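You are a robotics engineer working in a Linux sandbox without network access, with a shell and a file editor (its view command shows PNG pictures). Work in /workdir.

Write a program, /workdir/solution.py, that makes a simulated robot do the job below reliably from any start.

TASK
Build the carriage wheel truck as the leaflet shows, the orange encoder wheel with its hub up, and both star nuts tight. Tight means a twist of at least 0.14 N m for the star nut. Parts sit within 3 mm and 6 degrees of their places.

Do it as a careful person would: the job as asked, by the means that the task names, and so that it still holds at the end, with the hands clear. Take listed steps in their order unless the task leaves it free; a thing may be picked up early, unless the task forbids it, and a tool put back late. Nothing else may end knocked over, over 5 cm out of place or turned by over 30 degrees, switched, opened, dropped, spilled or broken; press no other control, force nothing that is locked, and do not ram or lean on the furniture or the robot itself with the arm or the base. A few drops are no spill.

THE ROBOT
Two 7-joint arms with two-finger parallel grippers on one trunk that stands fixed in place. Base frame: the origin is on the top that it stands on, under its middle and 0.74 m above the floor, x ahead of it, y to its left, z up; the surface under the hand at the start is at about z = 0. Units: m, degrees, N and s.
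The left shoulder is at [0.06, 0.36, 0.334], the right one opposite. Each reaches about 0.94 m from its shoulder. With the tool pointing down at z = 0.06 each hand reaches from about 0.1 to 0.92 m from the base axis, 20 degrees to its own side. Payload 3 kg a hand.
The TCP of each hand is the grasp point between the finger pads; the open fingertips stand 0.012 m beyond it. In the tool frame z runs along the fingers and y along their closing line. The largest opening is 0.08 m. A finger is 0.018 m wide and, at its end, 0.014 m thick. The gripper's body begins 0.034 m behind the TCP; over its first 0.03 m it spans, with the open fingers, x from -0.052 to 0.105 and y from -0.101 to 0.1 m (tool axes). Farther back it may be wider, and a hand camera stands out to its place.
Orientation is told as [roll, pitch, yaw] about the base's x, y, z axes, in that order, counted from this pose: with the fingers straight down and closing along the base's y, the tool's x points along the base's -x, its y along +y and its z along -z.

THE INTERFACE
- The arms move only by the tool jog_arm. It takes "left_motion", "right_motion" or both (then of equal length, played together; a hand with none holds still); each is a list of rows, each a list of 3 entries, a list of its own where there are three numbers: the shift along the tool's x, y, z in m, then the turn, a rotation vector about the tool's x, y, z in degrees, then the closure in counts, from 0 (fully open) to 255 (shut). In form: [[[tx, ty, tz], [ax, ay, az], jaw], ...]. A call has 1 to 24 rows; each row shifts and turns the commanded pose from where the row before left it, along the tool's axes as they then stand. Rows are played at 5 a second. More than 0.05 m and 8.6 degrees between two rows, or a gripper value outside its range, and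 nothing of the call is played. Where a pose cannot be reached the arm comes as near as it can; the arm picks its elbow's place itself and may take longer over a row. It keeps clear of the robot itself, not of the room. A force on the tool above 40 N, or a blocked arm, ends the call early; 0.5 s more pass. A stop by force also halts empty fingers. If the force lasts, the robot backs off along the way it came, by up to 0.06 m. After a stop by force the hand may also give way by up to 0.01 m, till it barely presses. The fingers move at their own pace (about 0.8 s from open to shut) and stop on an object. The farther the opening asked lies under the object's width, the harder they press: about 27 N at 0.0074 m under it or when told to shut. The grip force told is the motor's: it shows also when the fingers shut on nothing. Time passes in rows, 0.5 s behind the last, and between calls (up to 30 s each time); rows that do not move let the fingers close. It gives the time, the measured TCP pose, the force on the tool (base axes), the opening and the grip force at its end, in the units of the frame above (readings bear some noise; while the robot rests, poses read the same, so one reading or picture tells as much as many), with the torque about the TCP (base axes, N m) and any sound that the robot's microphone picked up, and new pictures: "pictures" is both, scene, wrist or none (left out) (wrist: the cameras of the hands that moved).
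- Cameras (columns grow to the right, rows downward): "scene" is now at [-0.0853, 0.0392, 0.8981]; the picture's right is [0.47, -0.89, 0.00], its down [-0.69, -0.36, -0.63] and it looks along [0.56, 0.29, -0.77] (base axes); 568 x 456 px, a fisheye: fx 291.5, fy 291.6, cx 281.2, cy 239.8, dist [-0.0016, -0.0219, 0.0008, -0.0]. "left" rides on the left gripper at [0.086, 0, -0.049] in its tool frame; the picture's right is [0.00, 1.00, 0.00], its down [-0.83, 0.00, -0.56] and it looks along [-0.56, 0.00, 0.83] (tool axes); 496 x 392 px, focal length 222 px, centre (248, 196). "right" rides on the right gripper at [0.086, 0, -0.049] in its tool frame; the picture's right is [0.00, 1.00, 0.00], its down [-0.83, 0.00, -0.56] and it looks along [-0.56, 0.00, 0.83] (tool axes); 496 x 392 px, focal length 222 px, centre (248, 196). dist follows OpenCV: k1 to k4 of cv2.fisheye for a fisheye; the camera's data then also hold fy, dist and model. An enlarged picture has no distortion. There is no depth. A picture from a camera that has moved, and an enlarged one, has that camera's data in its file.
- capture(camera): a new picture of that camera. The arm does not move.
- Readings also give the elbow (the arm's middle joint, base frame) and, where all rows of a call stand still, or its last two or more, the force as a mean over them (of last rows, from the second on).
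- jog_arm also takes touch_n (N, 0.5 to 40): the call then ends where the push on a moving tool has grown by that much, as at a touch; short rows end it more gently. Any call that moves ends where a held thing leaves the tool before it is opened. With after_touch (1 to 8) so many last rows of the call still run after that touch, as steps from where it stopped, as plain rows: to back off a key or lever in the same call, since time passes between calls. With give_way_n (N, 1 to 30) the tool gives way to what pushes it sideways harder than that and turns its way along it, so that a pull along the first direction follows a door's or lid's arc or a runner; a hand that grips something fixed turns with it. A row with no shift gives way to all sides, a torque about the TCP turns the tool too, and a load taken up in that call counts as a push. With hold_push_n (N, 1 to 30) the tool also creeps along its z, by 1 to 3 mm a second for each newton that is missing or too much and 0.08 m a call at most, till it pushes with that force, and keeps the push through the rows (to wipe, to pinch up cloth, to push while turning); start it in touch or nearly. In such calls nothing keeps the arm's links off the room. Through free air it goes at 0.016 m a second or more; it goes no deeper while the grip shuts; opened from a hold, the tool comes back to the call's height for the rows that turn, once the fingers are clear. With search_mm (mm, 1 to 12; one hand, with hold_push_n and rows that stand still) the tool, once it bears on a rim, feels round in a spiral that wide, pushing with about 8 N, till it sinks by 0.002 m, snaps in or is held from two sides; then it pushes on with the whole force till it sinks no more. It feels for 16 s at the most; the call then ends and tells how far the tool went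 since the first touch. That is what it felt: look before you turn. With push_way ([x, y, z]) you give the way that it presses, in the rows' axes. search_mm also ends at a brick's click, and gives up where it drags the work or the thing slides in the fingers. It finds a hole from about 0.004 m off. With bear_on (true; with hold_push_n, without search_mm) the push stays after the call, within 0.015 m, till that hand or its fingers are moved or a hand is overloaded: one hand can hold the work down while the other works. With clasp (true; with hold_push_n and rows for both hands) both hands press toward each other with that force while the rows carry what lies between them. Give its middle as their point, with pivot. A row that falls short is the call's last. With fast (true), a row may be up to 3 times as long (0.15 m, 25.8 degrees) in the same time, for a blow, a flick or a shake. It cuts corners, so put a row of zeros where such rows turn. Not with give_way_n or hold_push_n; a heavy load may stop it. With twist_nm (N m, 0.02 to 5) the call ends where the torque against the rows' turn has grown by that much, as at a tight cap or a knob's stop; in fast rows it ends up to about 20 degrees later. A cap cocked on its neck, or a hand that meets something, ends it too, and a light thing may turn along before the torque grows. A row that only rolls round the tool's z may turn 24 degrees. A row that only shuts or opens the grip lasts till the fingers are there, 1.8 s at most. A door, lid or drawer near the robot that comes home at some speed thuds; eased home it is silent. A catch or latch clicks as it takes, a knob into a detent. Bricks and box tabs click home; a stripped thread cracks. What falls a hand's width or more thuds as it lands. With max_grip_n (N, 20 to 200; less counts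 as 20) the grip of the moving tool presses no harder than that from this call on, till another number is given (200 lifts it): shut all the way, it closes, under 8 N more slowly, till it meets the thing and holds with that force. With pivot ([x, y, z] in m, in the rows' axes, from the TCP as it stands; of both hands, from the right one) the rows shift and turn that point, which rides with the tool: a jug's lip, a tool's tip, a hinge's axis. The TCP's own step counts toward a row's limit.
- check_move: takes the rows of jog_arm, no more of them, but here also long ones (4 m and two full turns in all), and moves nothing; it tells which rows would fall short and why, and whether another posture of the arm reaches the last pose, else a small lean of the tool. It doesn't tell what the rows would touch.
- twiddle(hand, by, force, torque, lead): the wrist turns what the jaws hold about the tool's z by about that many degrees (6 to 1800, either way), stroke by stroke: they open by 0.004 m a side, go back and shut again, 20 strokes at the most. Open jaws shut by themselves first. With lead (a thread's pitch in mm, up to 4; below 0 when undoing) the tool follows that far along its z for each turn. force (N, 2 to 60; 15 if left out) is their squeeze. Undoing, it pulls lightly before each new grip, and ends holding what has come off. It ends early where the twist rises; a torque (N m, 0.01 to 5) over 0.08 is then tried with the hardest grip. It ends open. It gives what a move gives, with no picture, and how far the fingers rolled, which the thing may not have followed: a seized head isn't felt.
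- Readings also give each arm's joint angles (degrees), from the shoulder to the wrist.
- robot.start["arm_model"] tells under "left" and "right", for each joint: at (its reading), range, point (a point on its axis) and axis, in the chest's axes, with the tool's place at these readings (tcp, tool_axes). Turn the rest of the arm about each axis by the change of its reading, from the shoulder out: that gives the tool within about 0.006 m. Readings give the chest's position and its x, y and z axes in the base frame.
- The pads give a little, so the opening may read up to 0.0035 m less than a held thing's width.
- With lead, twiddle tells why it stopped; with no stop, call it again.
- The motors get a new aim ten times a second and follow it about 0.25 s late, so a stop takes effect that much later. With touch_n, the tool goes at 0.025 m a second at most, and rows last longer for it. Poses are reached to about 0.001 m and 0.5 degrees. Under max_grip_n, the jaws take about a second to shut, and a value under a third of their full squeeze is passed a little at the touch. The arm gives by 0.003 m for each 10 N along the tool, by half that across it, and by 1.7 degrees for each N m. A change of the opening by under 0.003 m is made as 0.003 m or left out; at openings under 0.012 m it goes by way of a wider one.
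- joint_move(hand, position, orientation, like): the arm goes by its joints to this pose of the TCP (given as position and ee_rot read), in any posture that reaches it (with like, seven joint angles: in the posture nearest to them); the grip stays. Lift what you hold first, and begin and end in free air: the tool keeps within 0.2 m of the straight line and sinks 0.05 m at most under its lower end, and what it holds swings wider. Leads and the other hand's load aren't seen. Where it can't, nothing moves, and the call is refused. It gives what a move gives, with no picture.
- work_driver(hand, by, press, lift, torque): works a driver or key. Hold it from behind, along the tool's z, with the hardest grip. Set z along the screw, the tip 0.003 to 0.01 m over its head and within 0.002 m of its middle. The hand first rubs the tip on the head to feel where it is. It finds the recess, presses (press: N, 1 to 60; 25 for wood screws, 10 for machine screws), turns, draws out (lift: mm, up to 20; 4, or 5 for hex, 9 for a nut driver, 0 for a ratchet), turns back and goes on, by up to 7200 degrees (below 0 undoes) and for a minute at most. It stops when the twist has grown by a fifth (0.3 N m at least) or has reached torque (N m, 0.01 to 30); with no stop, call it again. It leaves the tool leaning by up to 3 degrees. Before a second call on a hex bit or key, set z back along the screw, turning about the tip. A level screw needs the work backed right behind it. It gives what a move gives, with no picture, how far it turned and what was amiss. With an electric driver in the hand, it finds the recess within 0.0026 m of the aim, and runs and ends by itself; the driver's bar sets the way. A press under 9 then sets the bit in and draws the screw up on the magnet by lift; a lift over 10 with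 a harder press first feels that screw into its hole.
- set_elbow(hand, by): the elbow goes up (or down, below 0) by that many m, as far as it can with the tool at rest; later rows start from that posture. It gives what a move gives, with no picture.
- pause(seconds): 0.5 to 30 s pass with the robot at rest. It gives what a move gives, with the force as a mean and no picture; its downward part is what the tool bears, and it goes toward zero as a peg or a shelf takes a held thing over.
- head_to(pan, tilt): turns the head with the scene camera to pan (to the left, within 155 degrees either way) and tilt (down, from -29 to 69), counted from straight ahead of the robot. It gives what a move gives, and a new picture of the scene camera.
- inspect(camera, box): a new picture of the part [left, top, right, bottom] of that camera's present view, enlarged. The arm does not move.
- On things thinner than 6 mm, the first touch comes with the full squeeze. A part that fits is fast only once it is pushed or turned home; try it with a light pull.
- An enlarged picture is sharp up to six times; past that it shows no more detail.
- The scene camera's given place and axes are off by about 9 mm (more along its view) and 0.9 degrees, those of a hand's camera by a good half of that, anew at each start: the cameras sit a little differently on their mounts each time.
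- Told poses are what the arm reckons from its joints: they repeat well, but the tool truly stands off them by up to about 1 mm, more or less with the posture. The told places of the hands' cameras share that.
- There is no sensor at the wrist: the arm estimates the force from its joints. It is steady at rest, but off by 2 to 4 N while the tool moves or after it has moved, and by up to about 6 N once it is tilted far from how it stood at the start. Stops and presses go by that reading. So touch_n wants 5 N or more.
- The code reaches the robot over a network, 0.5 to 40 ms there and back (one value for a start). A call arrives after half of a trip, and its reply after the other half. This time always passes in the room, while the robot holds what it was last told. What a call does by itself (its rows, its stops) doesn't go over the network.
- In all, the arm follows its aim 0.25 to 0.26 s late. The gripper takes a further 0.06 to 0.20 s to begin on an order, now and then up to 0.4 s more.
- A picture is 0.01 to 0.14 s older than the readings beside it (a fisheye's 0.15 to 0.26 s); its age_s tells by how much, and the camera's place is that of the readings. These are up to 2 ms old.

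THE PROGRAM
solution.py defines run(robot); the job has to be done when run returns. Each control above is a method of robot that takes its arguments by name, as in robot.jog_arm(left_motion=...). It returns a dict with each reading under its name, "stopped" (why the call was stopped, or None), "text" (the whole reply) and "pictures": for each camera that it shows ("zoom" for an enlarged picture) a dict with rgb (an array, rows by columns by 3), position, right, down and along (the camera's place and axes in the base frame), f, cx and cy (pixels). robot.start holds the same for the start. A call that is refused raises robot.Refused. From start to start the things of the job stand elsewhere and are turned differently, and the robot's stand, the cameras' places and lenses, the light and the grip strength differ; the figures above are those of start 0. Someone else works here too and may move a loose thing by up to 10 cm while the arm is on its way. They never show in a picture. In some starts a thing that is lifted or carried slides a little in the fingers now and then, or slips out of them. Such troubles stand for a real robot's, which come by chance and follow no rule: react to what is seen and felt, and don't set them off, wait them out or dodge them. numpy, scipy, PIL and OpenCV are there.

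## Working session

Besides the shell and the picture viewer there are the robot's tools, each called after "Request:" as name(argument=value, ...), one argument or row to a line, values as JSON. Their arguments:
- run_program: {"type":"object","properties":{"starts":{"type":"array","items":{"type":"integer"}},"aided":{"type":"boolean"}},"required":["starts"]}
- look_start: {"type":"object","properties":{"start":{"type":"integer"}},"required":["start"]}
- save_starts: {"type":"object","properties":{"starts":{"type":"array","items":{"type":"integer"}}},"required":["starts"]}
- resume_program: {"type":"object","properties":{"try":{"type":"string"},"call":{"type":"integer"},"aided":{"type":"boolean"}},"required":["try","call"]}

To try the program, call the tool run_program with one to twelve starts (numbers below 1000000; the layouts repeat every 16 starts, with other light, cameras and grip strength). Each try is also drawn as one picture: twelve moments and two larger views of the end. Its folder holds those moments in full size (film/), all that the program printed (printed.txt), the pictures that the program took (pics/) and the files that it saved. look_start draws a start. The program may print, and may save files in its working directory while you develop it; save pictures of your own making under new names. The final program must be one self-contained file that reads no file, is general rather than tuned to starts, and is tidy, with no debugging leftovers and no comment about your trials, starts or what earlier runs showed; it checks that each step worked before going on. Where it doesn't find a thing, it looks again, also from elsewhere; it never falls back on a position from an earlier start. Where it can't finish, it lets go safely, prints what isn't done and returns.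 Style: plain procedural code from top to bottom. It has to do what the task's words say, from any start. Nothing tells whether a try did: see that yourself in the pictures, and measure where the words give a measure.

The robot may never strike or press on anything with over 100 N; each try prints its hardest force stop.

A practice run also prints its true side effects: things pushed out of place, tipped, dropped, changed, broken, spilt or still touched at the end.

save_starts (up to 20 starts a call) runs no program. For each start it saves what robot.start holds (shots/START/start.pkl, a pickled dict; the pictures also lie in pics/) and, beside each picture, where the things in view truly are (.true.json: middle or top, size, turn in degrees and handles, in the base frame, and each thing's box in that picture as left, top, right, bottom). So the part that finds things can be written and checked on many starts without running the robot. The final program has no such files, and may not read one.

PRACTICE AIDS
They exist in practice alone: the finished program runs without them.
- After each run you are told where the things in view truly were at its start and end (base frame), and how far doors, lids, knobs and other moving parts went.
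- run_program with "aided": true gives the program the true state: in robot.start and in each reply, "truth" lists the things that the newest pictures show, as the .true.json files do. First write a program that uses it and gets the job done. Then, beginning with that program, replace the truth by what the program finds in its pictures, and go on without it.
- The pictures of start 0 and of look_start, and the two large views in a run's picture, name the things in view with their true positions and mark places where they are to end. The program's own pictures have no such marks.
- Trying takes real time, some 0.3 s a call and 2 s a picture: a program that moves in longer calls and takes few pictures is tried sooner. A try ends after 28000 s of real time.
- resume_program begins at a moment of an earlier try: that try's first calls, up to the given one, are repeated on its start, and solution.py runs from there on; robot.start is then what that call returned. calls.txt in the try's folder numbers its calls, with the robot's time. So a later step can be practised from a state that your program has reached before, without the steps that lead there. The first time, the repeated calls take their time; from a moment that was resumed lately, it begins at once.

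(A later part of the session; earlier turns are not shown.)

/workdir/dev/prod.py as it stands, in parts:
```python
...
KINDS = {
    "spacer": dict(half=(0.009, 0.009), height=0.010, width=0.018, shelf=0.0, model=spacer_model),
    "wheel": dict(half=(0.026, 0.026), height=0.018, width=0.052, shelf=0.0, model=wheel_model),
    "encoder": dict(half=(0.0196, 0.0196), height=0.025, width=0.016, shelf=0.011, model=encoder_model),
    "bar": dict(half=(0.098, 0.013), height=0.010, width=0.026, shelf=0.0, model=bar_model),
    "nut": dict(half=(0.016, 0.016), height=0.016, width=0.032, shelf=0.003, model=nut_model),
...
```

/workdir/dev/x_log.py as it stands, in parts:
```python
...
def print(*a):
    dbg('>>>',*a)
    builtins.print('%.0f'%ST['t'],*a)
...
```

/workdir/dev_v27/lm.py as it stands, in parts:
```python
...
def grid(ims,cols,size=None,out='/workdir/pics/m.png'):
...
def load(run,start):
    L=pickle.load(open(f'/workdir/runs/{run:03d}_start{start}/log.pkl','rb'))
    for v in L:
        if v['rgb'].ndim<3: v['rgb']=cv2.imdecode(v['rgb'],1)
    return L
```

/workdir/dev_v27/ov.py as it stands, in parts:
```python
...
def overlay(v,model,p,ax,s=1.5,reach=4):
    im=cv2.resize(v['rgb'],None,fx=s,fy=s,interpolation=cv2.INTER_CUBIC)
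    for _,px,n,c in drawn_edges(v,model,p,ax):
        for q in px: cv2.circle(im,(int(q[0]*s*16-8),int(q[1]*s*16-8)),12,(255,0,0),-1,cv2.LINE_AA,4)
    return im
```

```bash
cd /workdir/dev; sed -n 330,575p p8_job.py; cat x_log.py; cat d.sh t_v.py lm.py ov.py ed.py
```

```text
def put_on(robot, hand, seat):
    """Puts the held part on its stud."""
    for attempt in range(3):
        before = seat_place(seat)
        if attempt:
            see_plate(robot, hand)
        if thread_on(robot, hand, seat, attempt == 0 or apart(before, seat_place(seat)) > 0.004):
            let_go(robot, hand)
            seat["filled"] = True
            return
        rise(robot, hand, raised(ARMS[hand]["pose"]))
    raise Trouble(f"the {seat['kind']} does not go on")


def put_down(robot, hand):
    """Stands the held part on a free spot of the table."""
    arm, held, points = ARMS[hand], ARMS[hand]["held"], obstacles()
    size = KINDS[held["kind"]]["half"][0]
    spots = [np.array([x, y, 0]) for x in np.arange(0.15, 0.5, 0.03) for y in np.arange(-0.3, 0.31, 0.03)]
    spots.sort(key=lambda spot: apart(spot, (0.33, 0.05 * SIDE[hand])) * 0.25
               - min(0.08, np.hypot(*(points[:, :2] - spot[:2]).T).min() - size))
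    for spot in spots[:12]:
        options = [holding_pose(held, spot, yaw) for yaw in yaws_at(hand, spot)]
        options = [[raised(pose), pose] for pose in options if clearance([pose], 0.08, points, held) > 0.008]
        poses = go_to_best(robot, hand, rank(hand, options, open_width(held["kind"]), points))
        if poses:
            move(robot, hand, raised(poses[1], poses[1][2] + 0.02))
            shift(robot, hand, -0.026 * UP, touch_n=7)
            WORLD["loose"].append(new_part(held["kind"], spot, bearing(arm["axes"] @ held["axes"][:, 0]), 2.0))
            return let_go(robot, hand)
    raise Trouble("there is no free spot")


def recover(robot):
    """After trouble: nothing in the fingers, and the hands above everything."""
    settle(robot)
    WORLD["measured_by"] = None
    for hand, arm in ARMS.items():
        if not arm["parked"]:
            held = arm["held"]
            if held and (is_empty(hand) or underside(hand)[2] < support(underside(hand)) + 0.004):
                WORLD["lost"], arm["held"] = (hand, arm["place"]), None
                WORLD["dropped"].add(held["kind"])
                set_jaws(robot, hand, max(open_width(held["kind"]), arm["opening"] + 0.012))
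            if arm["place"][2] < TRAVEL_Z - 0.005:
                rise(robot, hand, raised(backed(arm["pose"], 0.06 * (arm["place"][2] < 0.04))))
            if arm["held"]:
                put_down(robot, hand)


def find_lost(robot, seat):
    """Looks for a part that has left the fingers: on its stud, round about, and over the whole table."""
    (hand, spot), kind = WORLD["lost"], seat["kind"]
    WORLD["lost"] = None
    use(robot, hand)
    if apart(spot, seat_place(seat)) < 0.03 and see_seat(robot, hand, seat) is not None:
        seat["filled"] = True
        return
    for _ in range(2):
        look_down(robot, hand, spot)
        if len(likely_parts(kind)) == wanted(kind):
            return
    survey(robot)


def seat_height(robot, hand, seat):
    """How far above its seat a part is. One that two looks do not show on its stud counts as lost."""
    for _ in range(2):
        height = see_seat(robot, hand, seat)
        if height is not None:
            return height
        shun(hand, ARMS[hand]["pose"])
    seat["filled"], WORLD["lost"] = False, (hand, seat_place(seat))
    WORLD["dropped"].add(seat["kind"])
    raise Trouble(f"the {seat['kind']} is not on its stud")


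# ---------------------------------------------------------------- the nuts
# The wrist's torque reading is too rough to tell 0.14 N m, so the grip sets the twist: at NUT_GRIP the
# pads slip over the star's points at over twice that. A nut that no longer follows the fingers is tight.

NUT_GRIP = 26
STAR = 360 / 7


def turning_options(hand, seat):
    """Ranked ways to turn a nut: above it, and round it at the start and the end of a stroke.

    A stroke is an odd number of half points, so a picture tells whether the star has followed it.
    """
    place, points, ranked = seat_place(seat), obstacles(), []
    for lean in (0, 15, 30):
        starts = [pose_of(place + grasp_height("nut", lean) * UP, yaw, lean) for yaw in yaws_at(hand, place)]
        for stroke in (2.5 * STAR, 1.5 * STAR, 0.5 * STAR):
            options = [[raised(start), start, start - pose_of((0, 0, 0), stroke)] for start in starts]
            ranked += [(cost + 150 / stroke, poses) for cost, poses in rank(hand, options, open_width("nut"), points)]
    return sorted(ranked, key=first)


def go_over_nut(robot, seat):
    """Takes a hand over a nut. Returns the hand, the nut's height over its seat, and the poses that turn it."""
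    costs = {hand: min([cost for cost, _ in turning_options(hand, seat)] + [99]) for hand in ARMS}
    for hand in sorted(ARMS, key=lambda hand: costs[hand] + 0.3 * ARMS[hand]["parked"]):
        use(robot, hand)
        set_jaws(robot, hand, open_width("nut"))
        height = seat_height(robot, hand, seat)
        poses = go_to_best(robot, hand, turning_options(hand, seat))
        if poses:
            return hand, height, poses
    raise Trouble("the nut is out of reach")


def turn_nut(robot, hand, stroke):
    """One clockwise stroke, which follows the thread down."""
    arm = ARMS[hand]
    if not grip(robot, hand, "nut", NUT_GRIP):
        set_jaws(robot, hand, open_width("nut"))
        raise Trouble("the nut is not between the fingers")
    count = int(np.ceil(stroke / 8.5))
    step = -UP @ arm["axes"] * stroke / count
    turned = jog(robot, hand, [[(step / 360 * PITCH).tolist(), step.tolist(), arm["jaw"]]] * count)
    set_jaws(robot, hand, open_width("nut"))
    if not turned:
        raise Trouble("a stroke was stopped")


def tighten(robot, seat):
    """Runs a nut down its stud until it is tight. Returns the hand that did it."""
    hand, height, (_, start, end) = go_over_nut(robot, seat)
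    stroke = start[3] - end[3]
    move(robot, hand, raised(start, start[2] + height + 0.02))
    settle(robot)
    aim(robot, hand, np.zeros(3), start[:3] + (height + 0.018) * UP, 0.0004)
    if not shift(robot, hand, -0.018 * UP, touch_n=9):
        raise Trouble("the fingers did not get round the nut")
    yaw = None
    for _ in range(int((height / PITCH + 3) * 360 / stroke)):
        settle(robot)
        nut = new_part("nut", seat_place(seat) + height * UP, 0.0, 1.0)
        if not see_part(robot, hand, nut, 0.003):
            raise Trouble("the nut is not to be seen")
        if yaw is not None and abs(wrap(nut["yaw"] - yaw, STAR)) < 6:
            rise(robot, hand, raised(ARMS[hand]["pose"]))
            return hand
        turn_nut(robot, hand, stroke)
        yaw, height = nut["yaw"], max(0.0, height - stroke / 360 * PITCH)
        move(robot, hand, raised(start, start[2] + height))
    raise Trouble("the nut does not get tight")


# ---------------------------------------------------------------- the job

def set_up(robot):
    """What is known at the outset: the arms, and the seats in the leaflet's order."""
    for hand in SIDE:
        ARMS[hand] = dict(jaw=0, held=None, parked=False, calibrated=False, shunned=np.zeros((0, 5)),
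                          mount=(CAMERA_PLACE, CAMERA_AXES), lens=robot.start["pictures"][hand])
    layers = [("spacer", 0.014), ("wheel", 0.024), ("spacer", 0.042)]
    seats = [(kind, stud, z) for kind, z in layers for stud in (-1, 1)]
    seats += [("encoder", 0, 0.026), ("bar", 0, 0.052), ("nut", -1, 0.062), ("nut", 1, 0.062)]
    WORLD.update(plate=None, measured_by=None, leaflet=None, leeway=0.0, head_error=np.zeros(3),
                 loose=[], lost=None, dropped=set(),
                 seats=[dict(kind=kind, stud=stud, z=z, filled=False, done=False) for kind, stud, z in seats])
    note(robot.start)


def clear_view(robot):
    """Takes the arms from where they start to their sides of the table."""
    for hand in sorted(ARMS, key=lambda hand: -SIDE[hand] * ARMS[hand]["place"][1]):
        high = raised(ARMS[hand]["pose"], 0.4)
        move(robot, hand, high, pose_of((min(high[0], 0.5), *high[1:3]), *high[3:]), park_pose(hand))
        ARMS[hand]["parked"] = True


def find_things(robot):
    """Finds the plate and the parts, and corrects the head camera's findings by the plate."""
    WORLD["plate"] = None
    survey(robot)
    by_head = WORLD["plate"]
    look_about(robot, lambda: WORLD["plate"])
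    if WORLD["plate"] is None:
        raise Trouble("the plate was not found")
    hand = "left" if WORLD["plate"][0][1] > 0 else "right"
    use(robot, hand)
    see_plate(robot, hand)
    if by_head and apart(WORLD["plate"][0], by_head[0]) < 0.04:
        error = WORLD["head_error"] = at(WORLD["plate"][0] - by_head[0], 0.0)
        WORLD["leaflet"] = WORLD["leaflet"] and (WORLD["leaflet"][0] + error, WORLD["leaflet"][1])
        for part in WORLD["loose"]:
            part["place"] = part["place"] + error


def fill(robot, seat):
    """Puts one part in its place, and makes sure that it is down."""
    if WORLD["lost"]:
        find_lost(robot, seat)
    if not seat["filled"]:
        put_on(robot, pick(robot, seat), seat)
    hand = tighten(robot, seat) if seat["kind"] == "nut" else min(ARMS, key=lambda hand: ARMS[hand]["parked"])
    if seat_height(robot, hand, seat) > (0.002 if seat["kind"] == "nut" else 0.005):
        raise Trouble(f"the {seat['kind']} is not down")
    seat["done"], WORLD["leeway"] = True, 0.0


def withdraw(robot):
    """Leaves the hands empty and clear of the work."""
    recover(robot)
    for hand in ARMS:
        park(robot, hand)


def persist(robot, step, *arguments):
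    """Does a step, clearing up and trying anew after trouble. Tells whether it was done."""
    for attempt in range(10):
        try:
            if attempt:
                recover(robot)
            step(robot, *arguments)
            return True
        except (Trouble, robot.Refused) as trouble:
            print(f"Trouble: {trouble}.")
            for hand, arm in ARMS.items():
                shun(hand, arm["pose"])
    return False


def run(robot):
    set_up(robot)
    if persist(robot, clear_view) and persist(robot, find_things):
        for seat in WORLD["seats"]:
            if not persist(robot, fill, seat):
                break
    if not persist(robot, withdraw):
        for hand, arm in ARMS.items():
            if arm["held"]:
                lower(robot, hand, 0.015)
                set_jaws(robot, hand, open_width(arm["held"]["kind"]))
                shift(robot, hand, 0.09 * UP)
    missing = [seat["kind"] for seat in WORLD["seats"] if not seat["done"]]
    print("Not done: " + ", ".join(missing) + "." if missing else "The truck is built and both star nuts are tight.")


import pickle,functools,traceback,time,builtins,re
np.set_printoptions(suppress=True,precision=2,linewidth=220)
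LOG=[];CTX=[];DBG=[];ST=dict(t=0,checks=0,truth=[],calls=0)
def dbg(*a): DBG.append('%6.1f #%d '%(ST['t'],ST['calls'])+'  '*len(CTX)+' '.join(str(x) for x in a))
def print(*a):
    dbg('>>>',*a)
    builtins.print('%.0f'%ST['t'],*a)
def _ctx(name,after=None,quiet=False):
    f=globals()[name]
    def g(*a,**k):
        if not quiet: dbg(name,*[x if isinstance(x,str) else (x.get('kind'),x.get('stud','')) for x in a if isinstance(x,(str,dict)) and (isinstance(x,str) or 'kind' in x)])
        CTX.append(name)
        try: r=f(*a,**k)
        finally: CTX.pop()
        if after: after(r,*a,**k)
        return r
    globals()[name]=g
def _pose(p): return '[%.1f %.1f %.1f y%.1f l%.1f]'%(*(p[:3]*1000),*p[3:])
_note=note
def note(r):
    ST['t']=r.get('time_s',ST['t']);ST['truth']=r.get('truth') or ST['truth']
    ex=[l for l in r['text'].split('\n') if l and not l.startswith(('left_','right_','chest','head pan','time_s','truth','stops so far')) and 'joints allow' not in l and 'picture' not in l]
    r2=_note(r)
    if ex or r.get('stopped'):
        dbg('!!',r.get('stopped') if r.get('stopped') and not any(r['stopped'] in e for e in ex) else '',[e[:230].replace("; the commanded pose now lies on the row's line, as far along as the tool got",'') for e in ex],[(_pose(a['pose']),a['opening'],r[h+'_force']) for h,a in ARMS.items() if not a['parked']])
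    ST['last']=r
    for h in ARMS: ST['low']=min(ST.get('low',9),r[h+'_elbow'][2])
    return r2
_hv=hand_view
def hand_view(robot,hand,*a,**k):
    v=_hv(robot,hand,*a,**k);arm=ARMS[hand]
    LOG.append(dict(v,tag='/'.join(CTX[-2:]),h=hand,t=ST['t'],mount=arm['mount'],held=arm['held'] and dict(arm['held']),plate=WORLD['plate'],fits=[]));v['id']=len(LOG)-1
    return v
_fp=fit_pose
def fit_pose(sights,*a,**k):
    r=_fp(sights,*a,**k)
    if 'id' in sights[0][0]: LOG[sights[0][0]['id']]['fits'].append(r)
    return r
def _sh(): return 'v%d sh %s'%(len(LOG)-1,' '.join('%.2f'%f[2] for f in LOG[-1]['fits'][-2:]))
for n in ('survey','look_about','pick','put_on','put_down','recover','tighten','look_down','find_lost','fill','let_go','thread_on','topple'): _ctx(n)
_ctx('study',lambda r,rb,p:dbg('studied',p['kind'],p['place']*1000,'up',p['tilt'][:,2],p['perched'],'v%d'%(len(LOG)-1),' '.join('%.2f'%f[2] for f in LOG[-1]['fits'])))
_ctx('take_stock',lambda r,*a:dbg('stock',len(LOG)-1,' '.join('%s(%.0f,%.0f)%.1f'%(p['kind'][:3],*(p['place'][:2]*1000),p['score']) for p in r)),True)
_ctx('calibrate',lambda r,rb,h:dbg('calibrated',h,(ARMS[h]['mount'][0]-CAMERA_PLACE)*1000,turn_vector(ARMS[h]['mount'][1]@CAMERA_AXES.T),_sh()),True)
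_ctx('see_plate',lambda r,rb,h:dbg('plate',h,WORLD['plate'][0]*1000,'%.2f'%WORLD['plate'][1],_sh()),True)
_ctx('see_part',lambda r,rb,h,p,*a:dbg('part',r,p['kind'],p['place']*1000,'%.1f'%p['yaw'],_sh()),True)
_ctx('see_held',lambda r,rb,h:dbg('held',r,ARMS[h]['held']['place']*1000,'lean %.1f'%upright_lean(ARMS[h]['held']),'skew %.2f'%bearing(tool_axes(0,upright_lean(ARMS[h]['held']))@ARMS[h]['held']['axes'][:,0]),'w',ARMS[h]['opening'],_sh()),True)
_ctx('see_seat',lambda r,rb,h,s:dbg('seat',s['kind'],None if r is None else '%.2f'%(r*1000),'v%d sh %.2f'%(len(LOG)-1,max(f[2] for f in LOG[-1]['fits']))),True)
_ctx('go_to_best',lambda r,rb,h,k:dbg('goto',h,r and _pose(r[-1]),'of',len(k),'checks',ST['checks'],'elbows',[np.round(np.array(ST['last'][x+'_elbow'])*100).astype(int).tolist() for x in ARMS]),True)
_ctx('plate_stays',lambda r,rb,h:dbg('stays',r,(LOG[-1]['fits'][-1][0]-WORLD['plate'][0])@tool_axes(ARMS[h]['pose'][3])*1000,_sh()),True)
_ctx('lower',lambda r,rb,h,z:dbg('lowered',_pose(ARMS[h]['pose']),'to %.1f'%(z*1e3)),True)
_ctx('slide_bar',lambda r,rb,p,s:dbg('slid to',p['place']*1000,p['yaw']))
_ctx('aim',lambda r,rb,h,p,t,tol:dbg('aim',(ARMS[h]['place']+ARMS[h]['axes']@p-t)*1000),True)
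class _R:
    def __init__(s,r): s.r=r;s.start=r.start;s.Refused=r.Refused
    def __getattr__(s,n):
        f=getattr(s.r,n)
        def g(**k):
            r=f(**k);ST['calls']+=1
            if n=='twiddle': dbg('twiddle',_pose(ARMS[k['hand']]['pose']),'->',r[k['hand']+'_position'],r[k['hand']+'_moment'])
            if n=='check_move':
                ST['checks']+=1
                if 'short' in r['text'] and VERBOSE: dbg('chk',r['text'][:230])
            return r
        return g
VERBOSE=False
_run=run
def run(robot):
    t0=time.time()
    try: _run(_R(robot))
    except Exception: DBG.append(traceback.format_exc());raise
    finally:
        builtins.print('real %.0f cpu %.0f pics %d checks %d calls %d elbow %.2f'%(time.time()-t0,time.process_time(),len(LOG),ST['checks'],ST['calls'],ST.get('low',9)))
        for v in LOG: v['rgb']=cv2.imencode('.jpg',v['rgb'],[1,97,cv2.IMWRITE_JPEG_SAMPLING_FACTOR,cv2.IMWRITE_JPEG_SAMPLING_FACTOR_444])[1]
        pickle.dump(LOG,open('log.pkl','wb'));open('dbg.txt','w').write('\n'.join(DBG)+'\n')
#!/bin/bash
# d.sh run start [from to]
f=/workdir/runs/$(printf %03d $1)_start$2/dbg.txt
grep -v "!!  \['stops so far: [0-9]*, the hardest at [0-9]* N'\]" $f | awk -v a=${3:-0} -v b=${4:-1e9} '$1+0>=a && $1+0<=b || $1 !~ /^[0-9]/' | sed 's/  */ /g; s/the force on the tool changed by as much as was asked/TOUCH/; s/stopped in row/row/' | cut -c1-${W:-200}
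exec(open('ov.py').read())
import sys
ims=[];C={}
for a in sys.argv[1:]:
    r,s,i=map(int,a.split(':'))
    if (r,s) not in C: C[r,s]=load(r,s)
    ims.append(C[r,s][i]['rgb'])
grid(ims,4,400)
import sys,glob,pickle,numpy as np,cv2
def grid(ims,cols,size=None,out='/workdir/pics/m.png'):
    size=size or 496
    hh=int(size*392/496)
    rows=(len(ims)+cols-1)//cols
    G=np.zeros((hh*rows,size*cols,3),np.uint8)
    for i,a in enumerate(ims):
        s=min(size/a.shape[1],hh/a.shape[0]); a=cv2.resize(a,None,fx=s,fy=s,interpolation=cv2.INTER_AREA)
        G[hh*(i//cols):,size*(i%cols):][:a.shape[0],:a.shape[1]]=a
    cv2.imwrite(out,G[...,::-1])
def load(run,start):
    L=pickle.load(open(f'/workdir/runs/{run:03d}_start{start}/log.pkl','rb'))
    for v in L:
        if v['rgb'].ndim<3: v['rgb']=cv2.imdecode(v['rgb'],1)
    return L
exec(open('/workdir/dev/p1_head.py').read());exec(open('/workdir/dev/p2_geom.py').read());exec(open('/workdir/dev/p3_fit.py').read())
exec(open('/workdir/dev/p3m_models.py').read())
from lm import *
np.set_printoptions(suppress=True,precision=2,linewidth=200)
def overlay(v,model,p,ax,s=1.5,reach=4):
    im=cv2.resize(v['rgb'],None,fx=s,fy=s,interpolation=cv2.INTER_CUBIC)
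    for _,px,n,c in drawn_edges(v,model,p,ax):
        for q in px: cv2.circle(im,(int(q[0]*s*16-8),int(q[1]*s*16-8)),12,(255,0,0),-1,cv2.LINE_AA,4)
    return im
def sub(f,a,b):
    s=open(f).read(); assert s.count(a)==1,(f,a,s.count(a)); open(f,'w').write(s.replace(a,b))
def between(f,a,b,new):
    s=open(f).read(); i=s.index(a); j=s.index(b,i) if b else len(s); open(f,'w').write(s[:i]+new+s[j:])
```

```bash
cd /workdir/dev; W=190 ./d.sh 31 51 140 330; echo ------; W=190 ./d.sh 31 54 450 600
```

```text
 145.1 #155 held True [ 1.14 0.45 11.32] lean -27.7 skew 0.26 w 0.0161 v25 sh 0.45
 146.8 #158 held True [ 1.31 0.37 11.22] lean -27.7 skew 0.39 w 0.0161 v26 sh 0.51
 146.8 #159 stays True [0.9 0.1 0.12] v27 sh 0.81
 155.6 #169 aim [-0.02 -0.04 -0.02]
 156.8 #170 !! ['row 3 (left hand): the force on the tool passed its limit at 50 N (the readings are from after the stop); the commanded pose is now the measured one'] [('[224.2 80.3 86.3 y-
 157.7 #171 !! ['row 2 (left hand): TOUCH'] [('[224.1 80.3 86.1 y-89.4 l-27.8]', 0.0161, [2.6, 0.2, 0.7])]
 157.7 #171 lowered [224.1 80.3 86.1 y-89.4 l-27.8] to 80.3
 158.7 #173 held True [-5.6 0.47 14.52] lean -23.0 skew 0.28 w 0.0161 v28 sh 0.25 0.55
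 164.2 #176 held True [-5.57 0.5 14.52] lean -23.1 skew 0.12 w 0.0161 v29 sh 0.54
 166.0 #179 held True [-5.55 0.55 14.5 ] lean -23.0 skew -0.04 w 0.0161 v30 sh 0.57
 166.0 #180 stays True [ 1.06 -0.05 0.07] v31 sh 0.82
 179.8 #196 aim [-0.27 0.57 -0.48]
 181.0 #197 !! ['row 3 (left hand): TOUCH'] [('[228.2 86.2 86.4 y-89.9 l-22.9]', 0.0161, [0.9, 0.6, 2.4])]
 181.9 #198 !! ['row 2 (left hand): TOUCH'] [('[228.3 86.0 85.7 y-89.9 l-22.9]', 0.0161, [2.2, 0.5, 0.4])]
 181.9 #198 lowered [228.3 86.0 85.7 y-89.9 l-22.9] to 80.5
 183.0 #200 held True [-8.32 0.31 17.56] lean -26.9 skew -0.12 w 0.0161 v32 sh 0.45 0.50
 189.2 #203 held True [-8.27 0.41 17.53] lean -26.9 skew -0.24 w 0.0161 v33 sh 0.49
 191.1 #206 held True [-8.26 0.38 17.53] lean -26.9 skew -0.37 w 0.0161 v34 sh 0.49
 191.1 #207 stays True [0.97 0.09 0.09] v35 sh 0.81
 204.9 #223 aim [-0.35 -0.25 0.12]
 206.0 #224 lowered [224.3 90.4 81.8 y-89.5 l-26.9] to 81.8
 207.0 #226 held True [-8.3 0.39 17.56] lean -26.9 skew -0.49 w 0.0161 v36 sh 0.53
 209.3 #227 lowered [224.7 90.4 47.3 y-89.4 l-26.9] to 47.0
 209.3 #227 let_go left
 213.8 #232 goto left [126.6 93.0 135.0 y-139.7 l15.0] of 41 checks 7 elbows [[-15, 38, 59], [-11, -52, 57]]
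 214.8 #234 plate left [175.24 135.86 0.72] 130.25 v37 sh 0.94 0.94
 214.8 #235 seat spacer None v38 sh 0.04
 216.1 #237 goto left [139.4 103.7 135.0 y-139.8 l0.0] of 41 checks 8 elbows [[-18, 37, 56], [-11, -52, 57]]
 217.1 #239 plate left [175.46 135.89 0.56] 130.26 v39 sh 0.90 0.90
 217.1 #240 seat spacer None v40 sh 0.03
 217.1 #240 >>> Trouble: the spacer is not on its stud.
 217.1 #240 recover
 218.7 #241 fill ('spacer', -1)
 218.7 #241 find_lost ('spacer', -1)
 220.5 #243 goto left [118.0 85.3 135.0 y-139.7 l30.0] of 41 checks 9 elbows [[-18, 36, 55], [-11, -52, 57]]
 221.5 #245 plate left [175.08 135.87 0.55] 130.28 v41 sh 0.92 0.92
 221.5 #246 seat spacer None v42 sh 0.04
 221.5 #246 look_down left
 224.4 #248 goto left [227.2 74.8 220.0 y-89.6 l15.0] of 81 checks 10 elbows [[-11, 30, 61], [-11, -52, 57]]
 225.4 #251 stock 44 nut(232,-88)3.1 nut(329,123)2.4 nut(-1,-79)1.5 spa(420,8)3.6 spa(496,-14)3.6 spa(224,101)2.8
 225.4 #251 pick ('spacer', -1)
 225.4 #251 look_about
 225.4 #251 study ('spacer', '')
 229.0 #253 goto left [420.0 7.8 220.0 y-74.4 l15.0] of 84 checks 11 elbows [[7, 19, 62], [-11, -52, 57]]
 230.0 #255 studied spacer [423.85 5.3 -0.15] up [ 0. -0. 1.] False v45 0.74 0.77 0.76 0.68 0.49
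 230.0 #255 study ('spacer', '')
 231.9 #257 goto left [496.0 -14.2 300.0 y-70.6 l15.0] of 82 checks 12 elbows [[10, 16, 59], [-11, -52, 57]]
 232.9 #259 studied spacer [499.78 -17.16 -0.16] up [ 0. -0. 1.] False v46 0.76 0.88 0.81 0.76 0.56
 232.9 #259 study ('spacer', '')
 236.0 #261 goto left [320.7 309.8 220.0 y-40.9 l15.0] of 70 checks 13 elbows [[-8, 23, 60], [-11, -52, 57]]
 237.0 #263 studied spacer [327.36 311.98 -0.12] up [ 0. -0. 1.] False v47 0.79 0.79 0.82 0.79 0.46
 237.0 #263 study ('spacer', '')
 239.4 #265 goto left [224.0 101.1 220.0 y-57.6 l15.0] of 80 checks 14 elbows [[-14, 28, 58], [-11, -52, 57]]
 240.4 #267 studied spacer [224.52 100.65 13.86] up [ 0. -0. 1.] False v48 0.86 0.86 0.86 0.69 0.51
 254.4 #276 calibrated right [-6.8 1.18 0.78] [ 0.02 -0.13 0.32] v51 sh 
 258.9 #279 goto right [211.1 164.8 135.0 y40.3 l0.0] of 58 checks 16 elbows [[6, 30, 65], [7, -18, 61]]
 259.9 #281 plate right [174.58 136.12 0.54] 129.97 v52 sh 0.93 0.93
 262.9 #283 goto right [222.9 104.1 29.8 y115.3 l15.0] of 4 checks 17 elbows [[6, 30, 65], [8, -19, 62]]
 263.9 #285 stock 53 nut(325,124)2.4 spa(225,100)3.2
 263.9 #286 part True spacer [224.44 100.49 13.98] 0.0 v54 sh 0.73
 267.0 #290 part True spacer [224.4 100.4 14.24] -0.0 v55 sh 0.74
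 267.0 #290 aim [-0.33 -0.26 -0.57]
 272.0 #294 held True [-0.07 0.07 16.47] lean 15.3 skew -0.00 w 0.0161 v56 sh 0.75
 273.7 #297 put_on right ('spacer', -1)
 273.7 #297 thread_on right ('spacer', -1)
 276.1 #299 goto right [228.5 78.2 47.0 y54.1 l15.3] of 21 checks 19 elbows [[6, 30, 65], [9, -20, 62]]
 277.1 #301 held True [-0.19 0.01 16.57] lean 15.3 skew -0.00 w 0.0161 v57 sh 0.95
 278.9 #304 held True [-0.18 0.01 16.56] lean 15.3 skew -0.01 w 0.0161 v58 sh 0.95
 278.9 #305 stays True [-0.23 -0.25 0.13] v59 sh 0.94
 282.4 #309 aim [-0.25 0.1 0.74]
 283.5 #310 lowered [228.8 78.5 86.4 y54.0 l15.2] to 86.3
 284.5 #312 held True [-0.13 0.02 16.47] lean 15.4 skew -0.01 w 0.0156 v60 sh 0.98
 287.1 #313 lowered [228.6 78.2 46.9 y54.0 l15.3] to 47.0
 287.1 #313 let_go right
 290.3 #318 goto right [210.7 164.9 135.0 y40.0 l0.0] of 58 checks 21 elbows [[6, 30, 65], [7, -18, 61]]
 291.3 #320 plate right [174.38 136.38 0.45] 129.93 v61 sh 0.93 0.93
 291.3 #321 seat spacer -0.04 v62 sh 0.84
 291.3 #321 fill ('spacer', 1)
 291.3 #321 pick ('spacer', 1)
 291.3 #321 look_about
 296.0 #324 goto right [423.9 5.3 13.8 y30.1 l-0.0] of 70 checks 22 elbows [[6, 30, 65], [14, -21, 61]]
 297.0 #326 stock 63 nut(329,123)2.8 spa(496,-18)3.7 spa(422,4)3.3
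 297.0 #327 part True spacer [423.39 5.18 -0.25] 2.4 v64 sh 0.96
 299.9 #331 part True spacer [423.45 5.41 0.22] 2.4 v65 sh 0.99
 301.7 #333 aim [ 0.25 0.29 -0.12]
 305.9 #337 held True [ 0.38 -0.01 14.21] lean 0.2 skew -0.00 w 0.0166 v66 sh 1.00
 307.6 #340 put_on right ('spacer', 1)
 307.6 #340 thread_on right ('spacer', 1)
 311.3 #342 goto right [122.9 198.1 47.0 y113.6 l0.2] of 21 checks 24 elbows [[6, 30, 65], [6, -17, 60]]
 312.3 #344 held True [ 0.28 -0.01 14.27] lean 0.2 skew -0.00 w 0.0166 v67 sh 1.00
 314.2 #347 held True [ 0.36 -0.01 14.23] lean 0.1 skew -0.00 w 0.0166 v68 sh 1.00
 314.2 #348 stays True [ 0.51 -0.37 0.06] v69 sh 0.95
 328.2 #364 aim [ 0.53 -0.53 0.62]
 329.3 #365 lowered [123.5 197.5 84.7 y113.9 l0.3] to 84.3
------
 451.6 #489 held True [-0.03 -0.04 12.36] lean -0.5 skew 0.00 w 0.0163 v90 sh 0.97
 454.0 #492 put_on left ('spacer', -1)
 454.0 #492 thread_on left ('spacer', -1)
 456.2 #494 goto left [299.1 -151.7 58.0 y-95.0 l-0.5] of 21 checks 30 elbows [[21, 22, 59], [0, -36, 65]]
 457.2 #496 held True [-0.22 -0.03 12.52] lean -0.7 skew -0.00 w 0.0163 v91 sh 0.98
 459.0 #499 held True [-6.1 0.17 18.44] lean -9.3 skew -0.00 w 0.0163 v92 sh 0.59 0.66
 464.4 #502 held True [-6.08 0.21 18.42] lean -9.3 skew 0.00 w 0.0163 v93 sh 0.66
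 464.4 #503 stays True [0.07 1.04 0.12] v94 sh 0.44
 478.4 #519 aim [-0.16 0.3 -0.05]
 479.8 #520 !! ['row 3 (left hand): TOUCH'] [('[299.3 -143.3 88.0 y-95.0 l-9.2]', 0.0163, [-1.1, 0.5, 0.6])]
 480.5 #521 lowered [299.4 -143.4 87.9 y-95.0 l-9.3] to 86.8
 481.6 #523 held True [-6.3 0.17 18.4 ] lean -9.2 skew 0.01 w 0.0163 v95 sh 0.56
 482.6 #524 !! ['row 2 (left hand): TOUCH'] [('[299.5 -143.4 87.7 y-95.0 l-9.2]', 0.0163, [-1.1, -0.1, -0.2])]
 482.6 #524 lowered [299.5 -143.4 87.7 y-95.0 l-9.2] to 58.0
 482.6 #524 let_go left
 487.6 #529 goto left [353.5 -69.6 135.0 y0.1 l0.0] of 60 checks 32 elbows [[17, 25, 62], [0, -36, 65]]
 488.6 #531 plate left [299.02 -72.18 0.62] 90.06 v96 sh 0.69 0.69
 488.6 #532 seat spacer None v97 sh 0.03
 494.3 #534 goto left [244.4 -74.4 135.0 y-179.9 l0.0] of 60 checks 33 elbows [[16, 27, 63], [0, -36, 65]]
 495.3 #536 plate left [300.61 -71.97 0.77] 90.06 v98 sh 0.56 0.56
 495.3 #537 seat spacer None v99 sh 0.03
 495.3 #537 >>> Trouble: the spacer is not on its stud.
 495.3 #537 recover
 496.6 #538 fill ('spacer', -1)
 496.6 #538 find_lost ('spacer', -1)
 497.6 #540 goto left [232.1 -74.2 135.0 y-179.9 l15.0] of 60 checks 34 elbows [[14, 26, 64], [0, -36, 65]]
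 498.7 #542 plate left [300.53 -72.32 1.03] 90.01 v100 sh 0.72 0.72
 498.7 #543 seat spacer None v101 sh 0.02
 498.7 #543 look_down left
 502.7 #545 goto left [300.7 -152.0 220.0 y-64.8 l15.0] of 84 checks 35 elbows [[18, 22, 60], [0, -36, 65]]
 503.7 #548 stock 103 spa(396,-71)3.2
 503.7 #548 pick ('spacer', -1)
 503.7 #548 look_about
 503.7 #548 study ('spacer', '')
 507.8 #550 goto left [282.1 225.8 220.0 y-61.1 l15.0] of 69 checks 36 elbows [[-7, 38, 63], [0, -36, 65]]
 508.8 #552 studied spacer [280.88 230.89 -0.16] up [ 0. -0. 1.] False v104 0.76 0.95 0.96 0.88 0.55
 508.8 #552 study ('spacer', '')
 512.5 #554 goto left [395.7 -71.0 220.0 y-82.1 l15.0] of 84 checks 37 elbows [[18, 25, 62], [0, -36, 65]]
 513.5 #556 studied spacer [397.71 -71.36 -0.16] up [ 0. -0. 1.] False v105 0.73 0.88 0.85 0.85 0.47
 519.8 #559 goto left [397.7 -71.4 13.8 y-171.9 l-0.0] of 44 checks 38 elbows [[24, 27, 59], [0, -36, 65]]
 520.8 #561 stock 106 spa(400,-71)3.0
 520.8 #562 part True spacer [397.91 -71.91 -0.16] 2.8 v107 sh 0.98
 523.8 #566 part True spacer [397.83 -71.93 0.34] 2.8 v108 sh 0.94
 529.1 #572 aim [-0.33 0.23 0.06]
 533.4 #576 held True [ 0.54 0.02 13.3 ] lean -0.1 skew 0.00 w 0.0163 v109 sh 1.00
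 535.9 #579 put_on left ('spacer', -1)
 535.9 #579 thread_on left ('spacer', -1)
 538.8 #581 goto left [300.5 -152.8 59.3 y-94.8 l-0.1] of 21 checks 40 elbows [[20, 21, 59], [0, -36, 65]]
 539.8 #583 held True [ 0.44 0.01 13.4 ] lean -0.3 skew -0.00 w 0.0163 v110 sh 0.86
 541.6 #586 held True [-5.35 0.18 19.45] lean -9.4 skew -0.01 w 0.0163 v111 sh 0.62 0.67
 547.5 #589 held True [-5.42 0.19 19.51] lean -9.5 skew 0.00 w 0.0163 v112 sh 0.63
 547.5 #590 stays True [ 0.43 -0.8 0.56] v113 sh 0.42
 561.7 #606 aim [-0.28 0.13 -0.21]
 563.2 #607 !! ['row 3 (left hand): TOUCH'] [('[301.4 -144.2 88.9 y-94.7 l-9.3]', 0.0163, [0.0, 0.5, 0.1])]
 563.2 #607 lowered [301.4 -144.2 88.9 y-94.7 l-9.3] to 88.2
 564.2 #609 held True [-5.52 0.17 19.49] lean -9.4 skew 0.01 w 0.0163 v114 sh 0.62
 565.3 #610 !! ['row 3 (left hand): TOUCH'] [('[301.3 -144.3 88.2 y-94.7 l-9.3]', 0.0163, [1.1, 0.2, -0.9])]
 565.3 #610 lowered [301.3 -144.3 88.2 y-94.7 l-9.3] to 59.3
 565.3 #610 let_go left
 569.9 #615 goto left [232.0 -74.5 135.0 y-180.0 l15.0] of 60 checks 42 elbows [[14, 26, 64], [0, -36, 65]]
 571.0 #617 plate left [300.42 -71.86 1.03] 90.09 v115 sh 0.65 0.65
 571.0 #618 seat spacer None v116 sh 0.04
 576.7 #620 goto left [368.9 -69.6 135.0 y0.1 l15.0] of 60 checks 43 elbows [[20, 24, 61], [0, -36, 65]]
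 577.7 #622 plate left [299.13 -72.33 1.01] 90.11 v117 sh 0.73 0.73
 577.7 #623 seat spacer None v118 sh 0.02
 577.7 #623 >>> Trouble: the spacer is not on its stud.
 577.7 #623 recover
 579.1 #624 fill ('spacer', -1)
 579.1 #624 find_lost ('spacer', -1)
 580.0 #626 goto left [353.7 -70.0 135.0 y0.1 l0.0] of 60 checks 44 elbows [[17, 25, 62], [0, -36, 65]]
 581.0 #628 plate left [298.94 -72.24 0.59] 90.15 v119 sh 0.72 0.72
 581.0 #629 seat spacer None v120 sh 0.02
 581.0 #629 look_down left
 583.2 #631 goto left [299.3 -152.3 220.0 y-35.0 l15.0] of 84 checks 45 elbows [[18, 23, 61], [0, -36, 65]]
 584.2 #634 stock 122 enc(288,-319)1.8 nut(325,-393)2.6 spa(403,-2)3.6
 584.2 #634 pick ('spacer', -1)
 584.2 #634 look_about
 584.2 #634 study ('spacer', '')
 588.0 #636 goto left [403.3 -2.3 220.0 y-76.5 l15.0] of 84 checks 46 elbows [[15, 28, 64], [0, -36, 65]]
 589.0 #638 studied spacer [406.09 -1.53 -0.18] up [ 0. -0. 1.] False v123 0.86 0.88 0.87 0.76 0.53
 593.6 #641 goto left [406.1 -1.5 13.8 y-46.3 l0.0] of 54 checks 47 elbows [[19, 27, 62], [0, -36, 65]]
 594.6 #643 stock 124 spa(404,-1)3.5
 594.6 #644 part True spacer [405.48 -2.08 -0.21] -0.3 v125 sh 0.89
 597.9 #648 part True spacer [405.25 -2.16 0.39] -0.3 v126 sh 0.99
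 597.9 #648 aim [ 0.35 0.46 -0.59]
```

```bash
cd /workdir/dev; python3 t_v.py 31:51:28 31:51:29 31:51:30 31:51:31 31:51:32 31:51:33 31:51:34 31:51:35 31:51:36 31:54:91 31:54:92 31:54:93 31:54:94 31:54:95 31:54:96 31:54:114
```

```text
(no output)
```

View /workdir/pics/m.png

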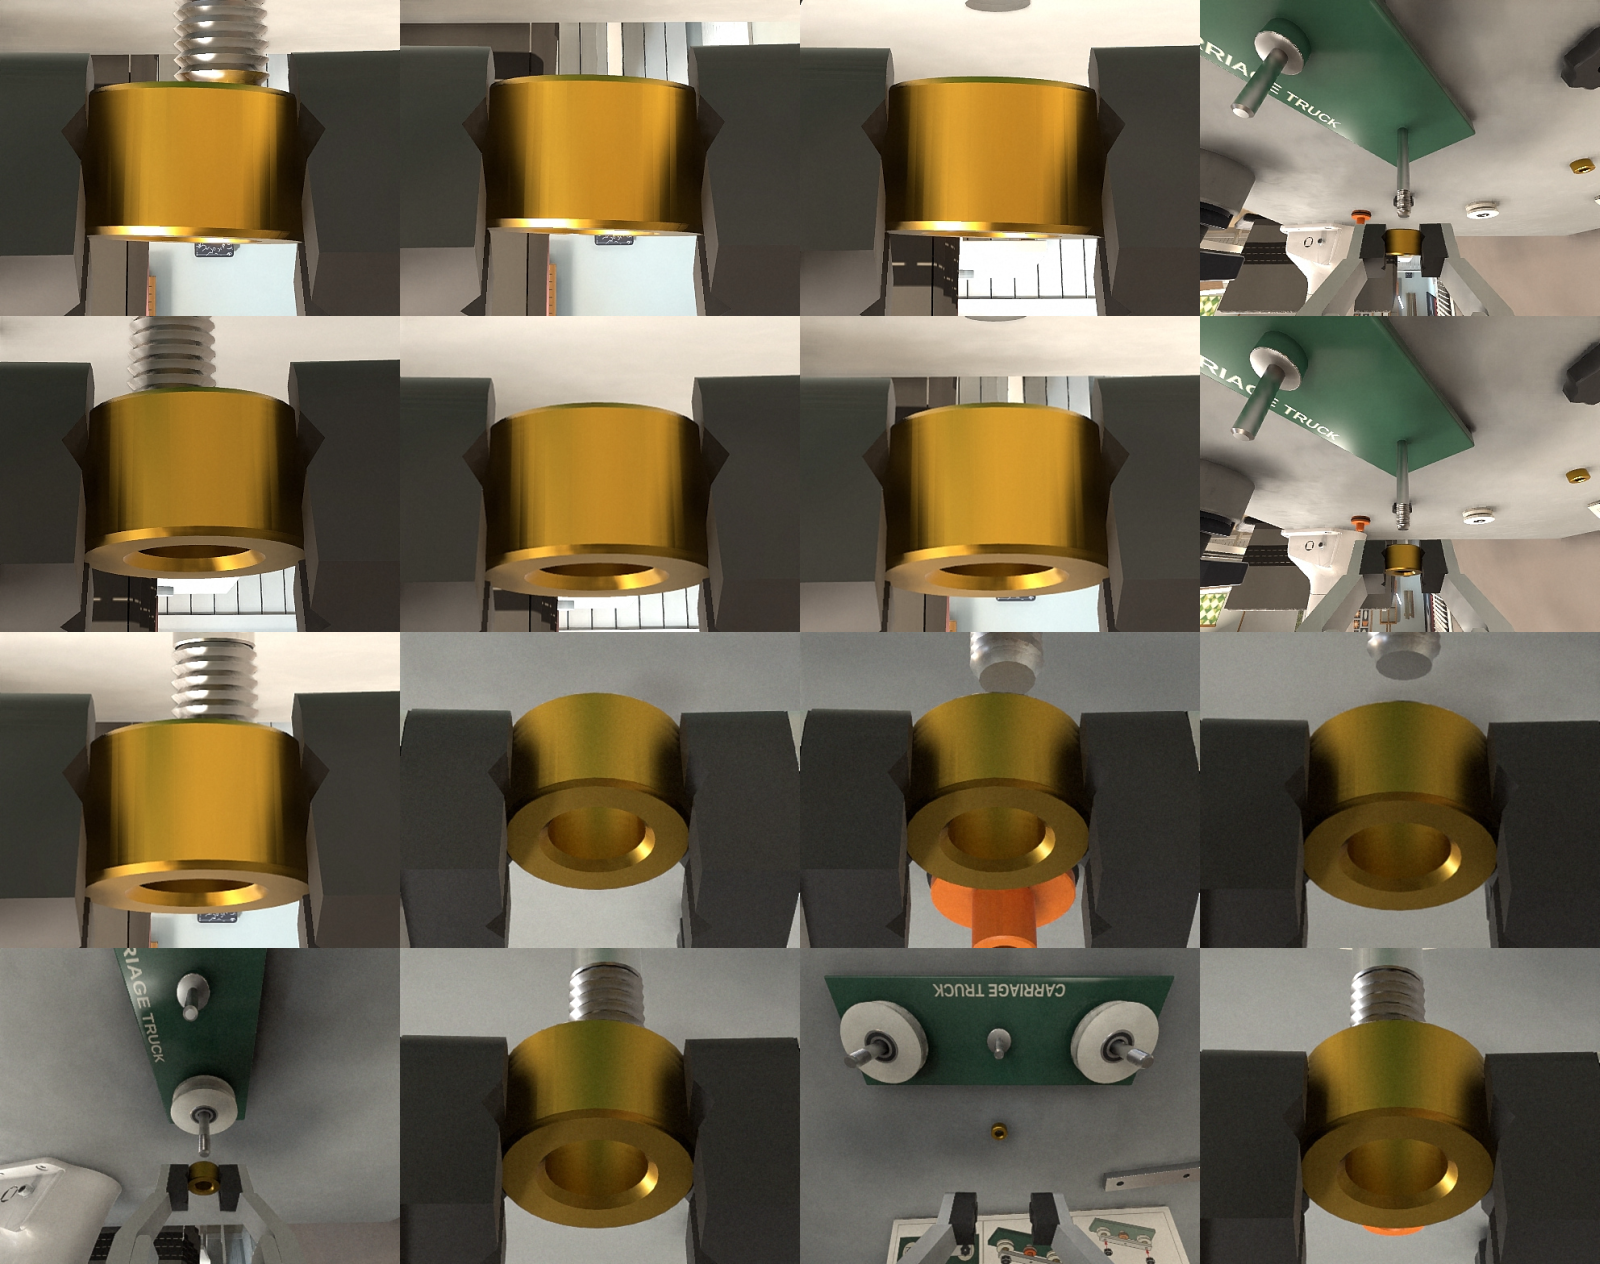

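```bash
cd /workdir/dev; cat > t_h.py <<'E'
exec(open('ov.py').read())
import sys
ims=[];C={}
for a in sys.argv[1:]:
    r,s,i=map(int,a.split(':'))
    if (r,s) not in C: C[r,s]=load(r,s)
    v=C[r,s][i]; f=max(v['fits'],key=lambda f:f[2])
    v=dict(v,place=v['mount'][0],axes=v['mount'][1],tool=(np.zeros(3),np.eye(3),v['tool'][2]))
    ims.append(overlay(v,KINDS[v['held']['kind']]['model'],f[0],f[1])); print(a,f[0]*1000,f[2],v['f'],v['rgb'].shape)
grid(ims,3,540)
E
python3 t_h.py 31:51:24 31:51:25 31:51:28 31:51:32 31:54:92 31:54:93;  W=190 ./d.sh 31 51 120 146
```

```text
31:51:24 [ 1.07  0.51 11.35] 0.5151515151515151 1326.2 (392, 496, 3)
31:51:25 [ 1.14  0.45 11.32] 0.45454545454545453 1338.4 (392, 496, 3)
31:51:28 [-5.6   0.47 14.52] 0.5538461538461539 1326.2 (392, 496, 3)
31:51:32 [-8.32  0.31 17.56] 0.5 1318.1 (392, 496, 3)
31:54:92 [-6.1   0.17 18.44] 0.6567164179104478 1260.8 (392, 496, 3)
31:54:93 [-6.08  0.21 18.42] 0.6567164179104478 1338.4 (392, 496, 3)
 121.2 #128 held True [ 3.53 -0.06 10.73] lean -20.7 skew 0.04 w 0.0161 v21 sh 0.94
 122.9 #131 held True [ 3.51 -0.06 10.74] lean -20.7 skew 0.02 w 0.0161 v22 sh 0.91
 122.9 #132 stays True [ 0.87 0.11 -0.06] v23 sh 0.90
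 136.7 #148 aim [0.17 0.51 0.33]
 137.8 #149 !! ['row 3 (left hand): TOUCH'] [('[228.2 75.0 87.1 y-89.9 l-20.7]', 0.0161, [4.0, -0.7, 1.4])]
 138.8 #150 !! ['row 2 (left hand): TOUCH'] [('[228.2 75.0 86.7 y-89.9 l-20.7]', 0.0161, [3.9, 0.4, 1.6])]
 138.8 #150 lowered [228.2 75.0 86.7 y-89.9 l-20.7] to 81.4
 139.8 #152 held True [ 1.07 0.51 11.35] lean -27.6 skew 0.11 w 0.0161 v24 sh 0.20 0.52
 145.1 #155 held True [ 1.14 0.45 11.32] lean -27.7 skew 0.26 w 0.0161 v25 sh 0.45
```

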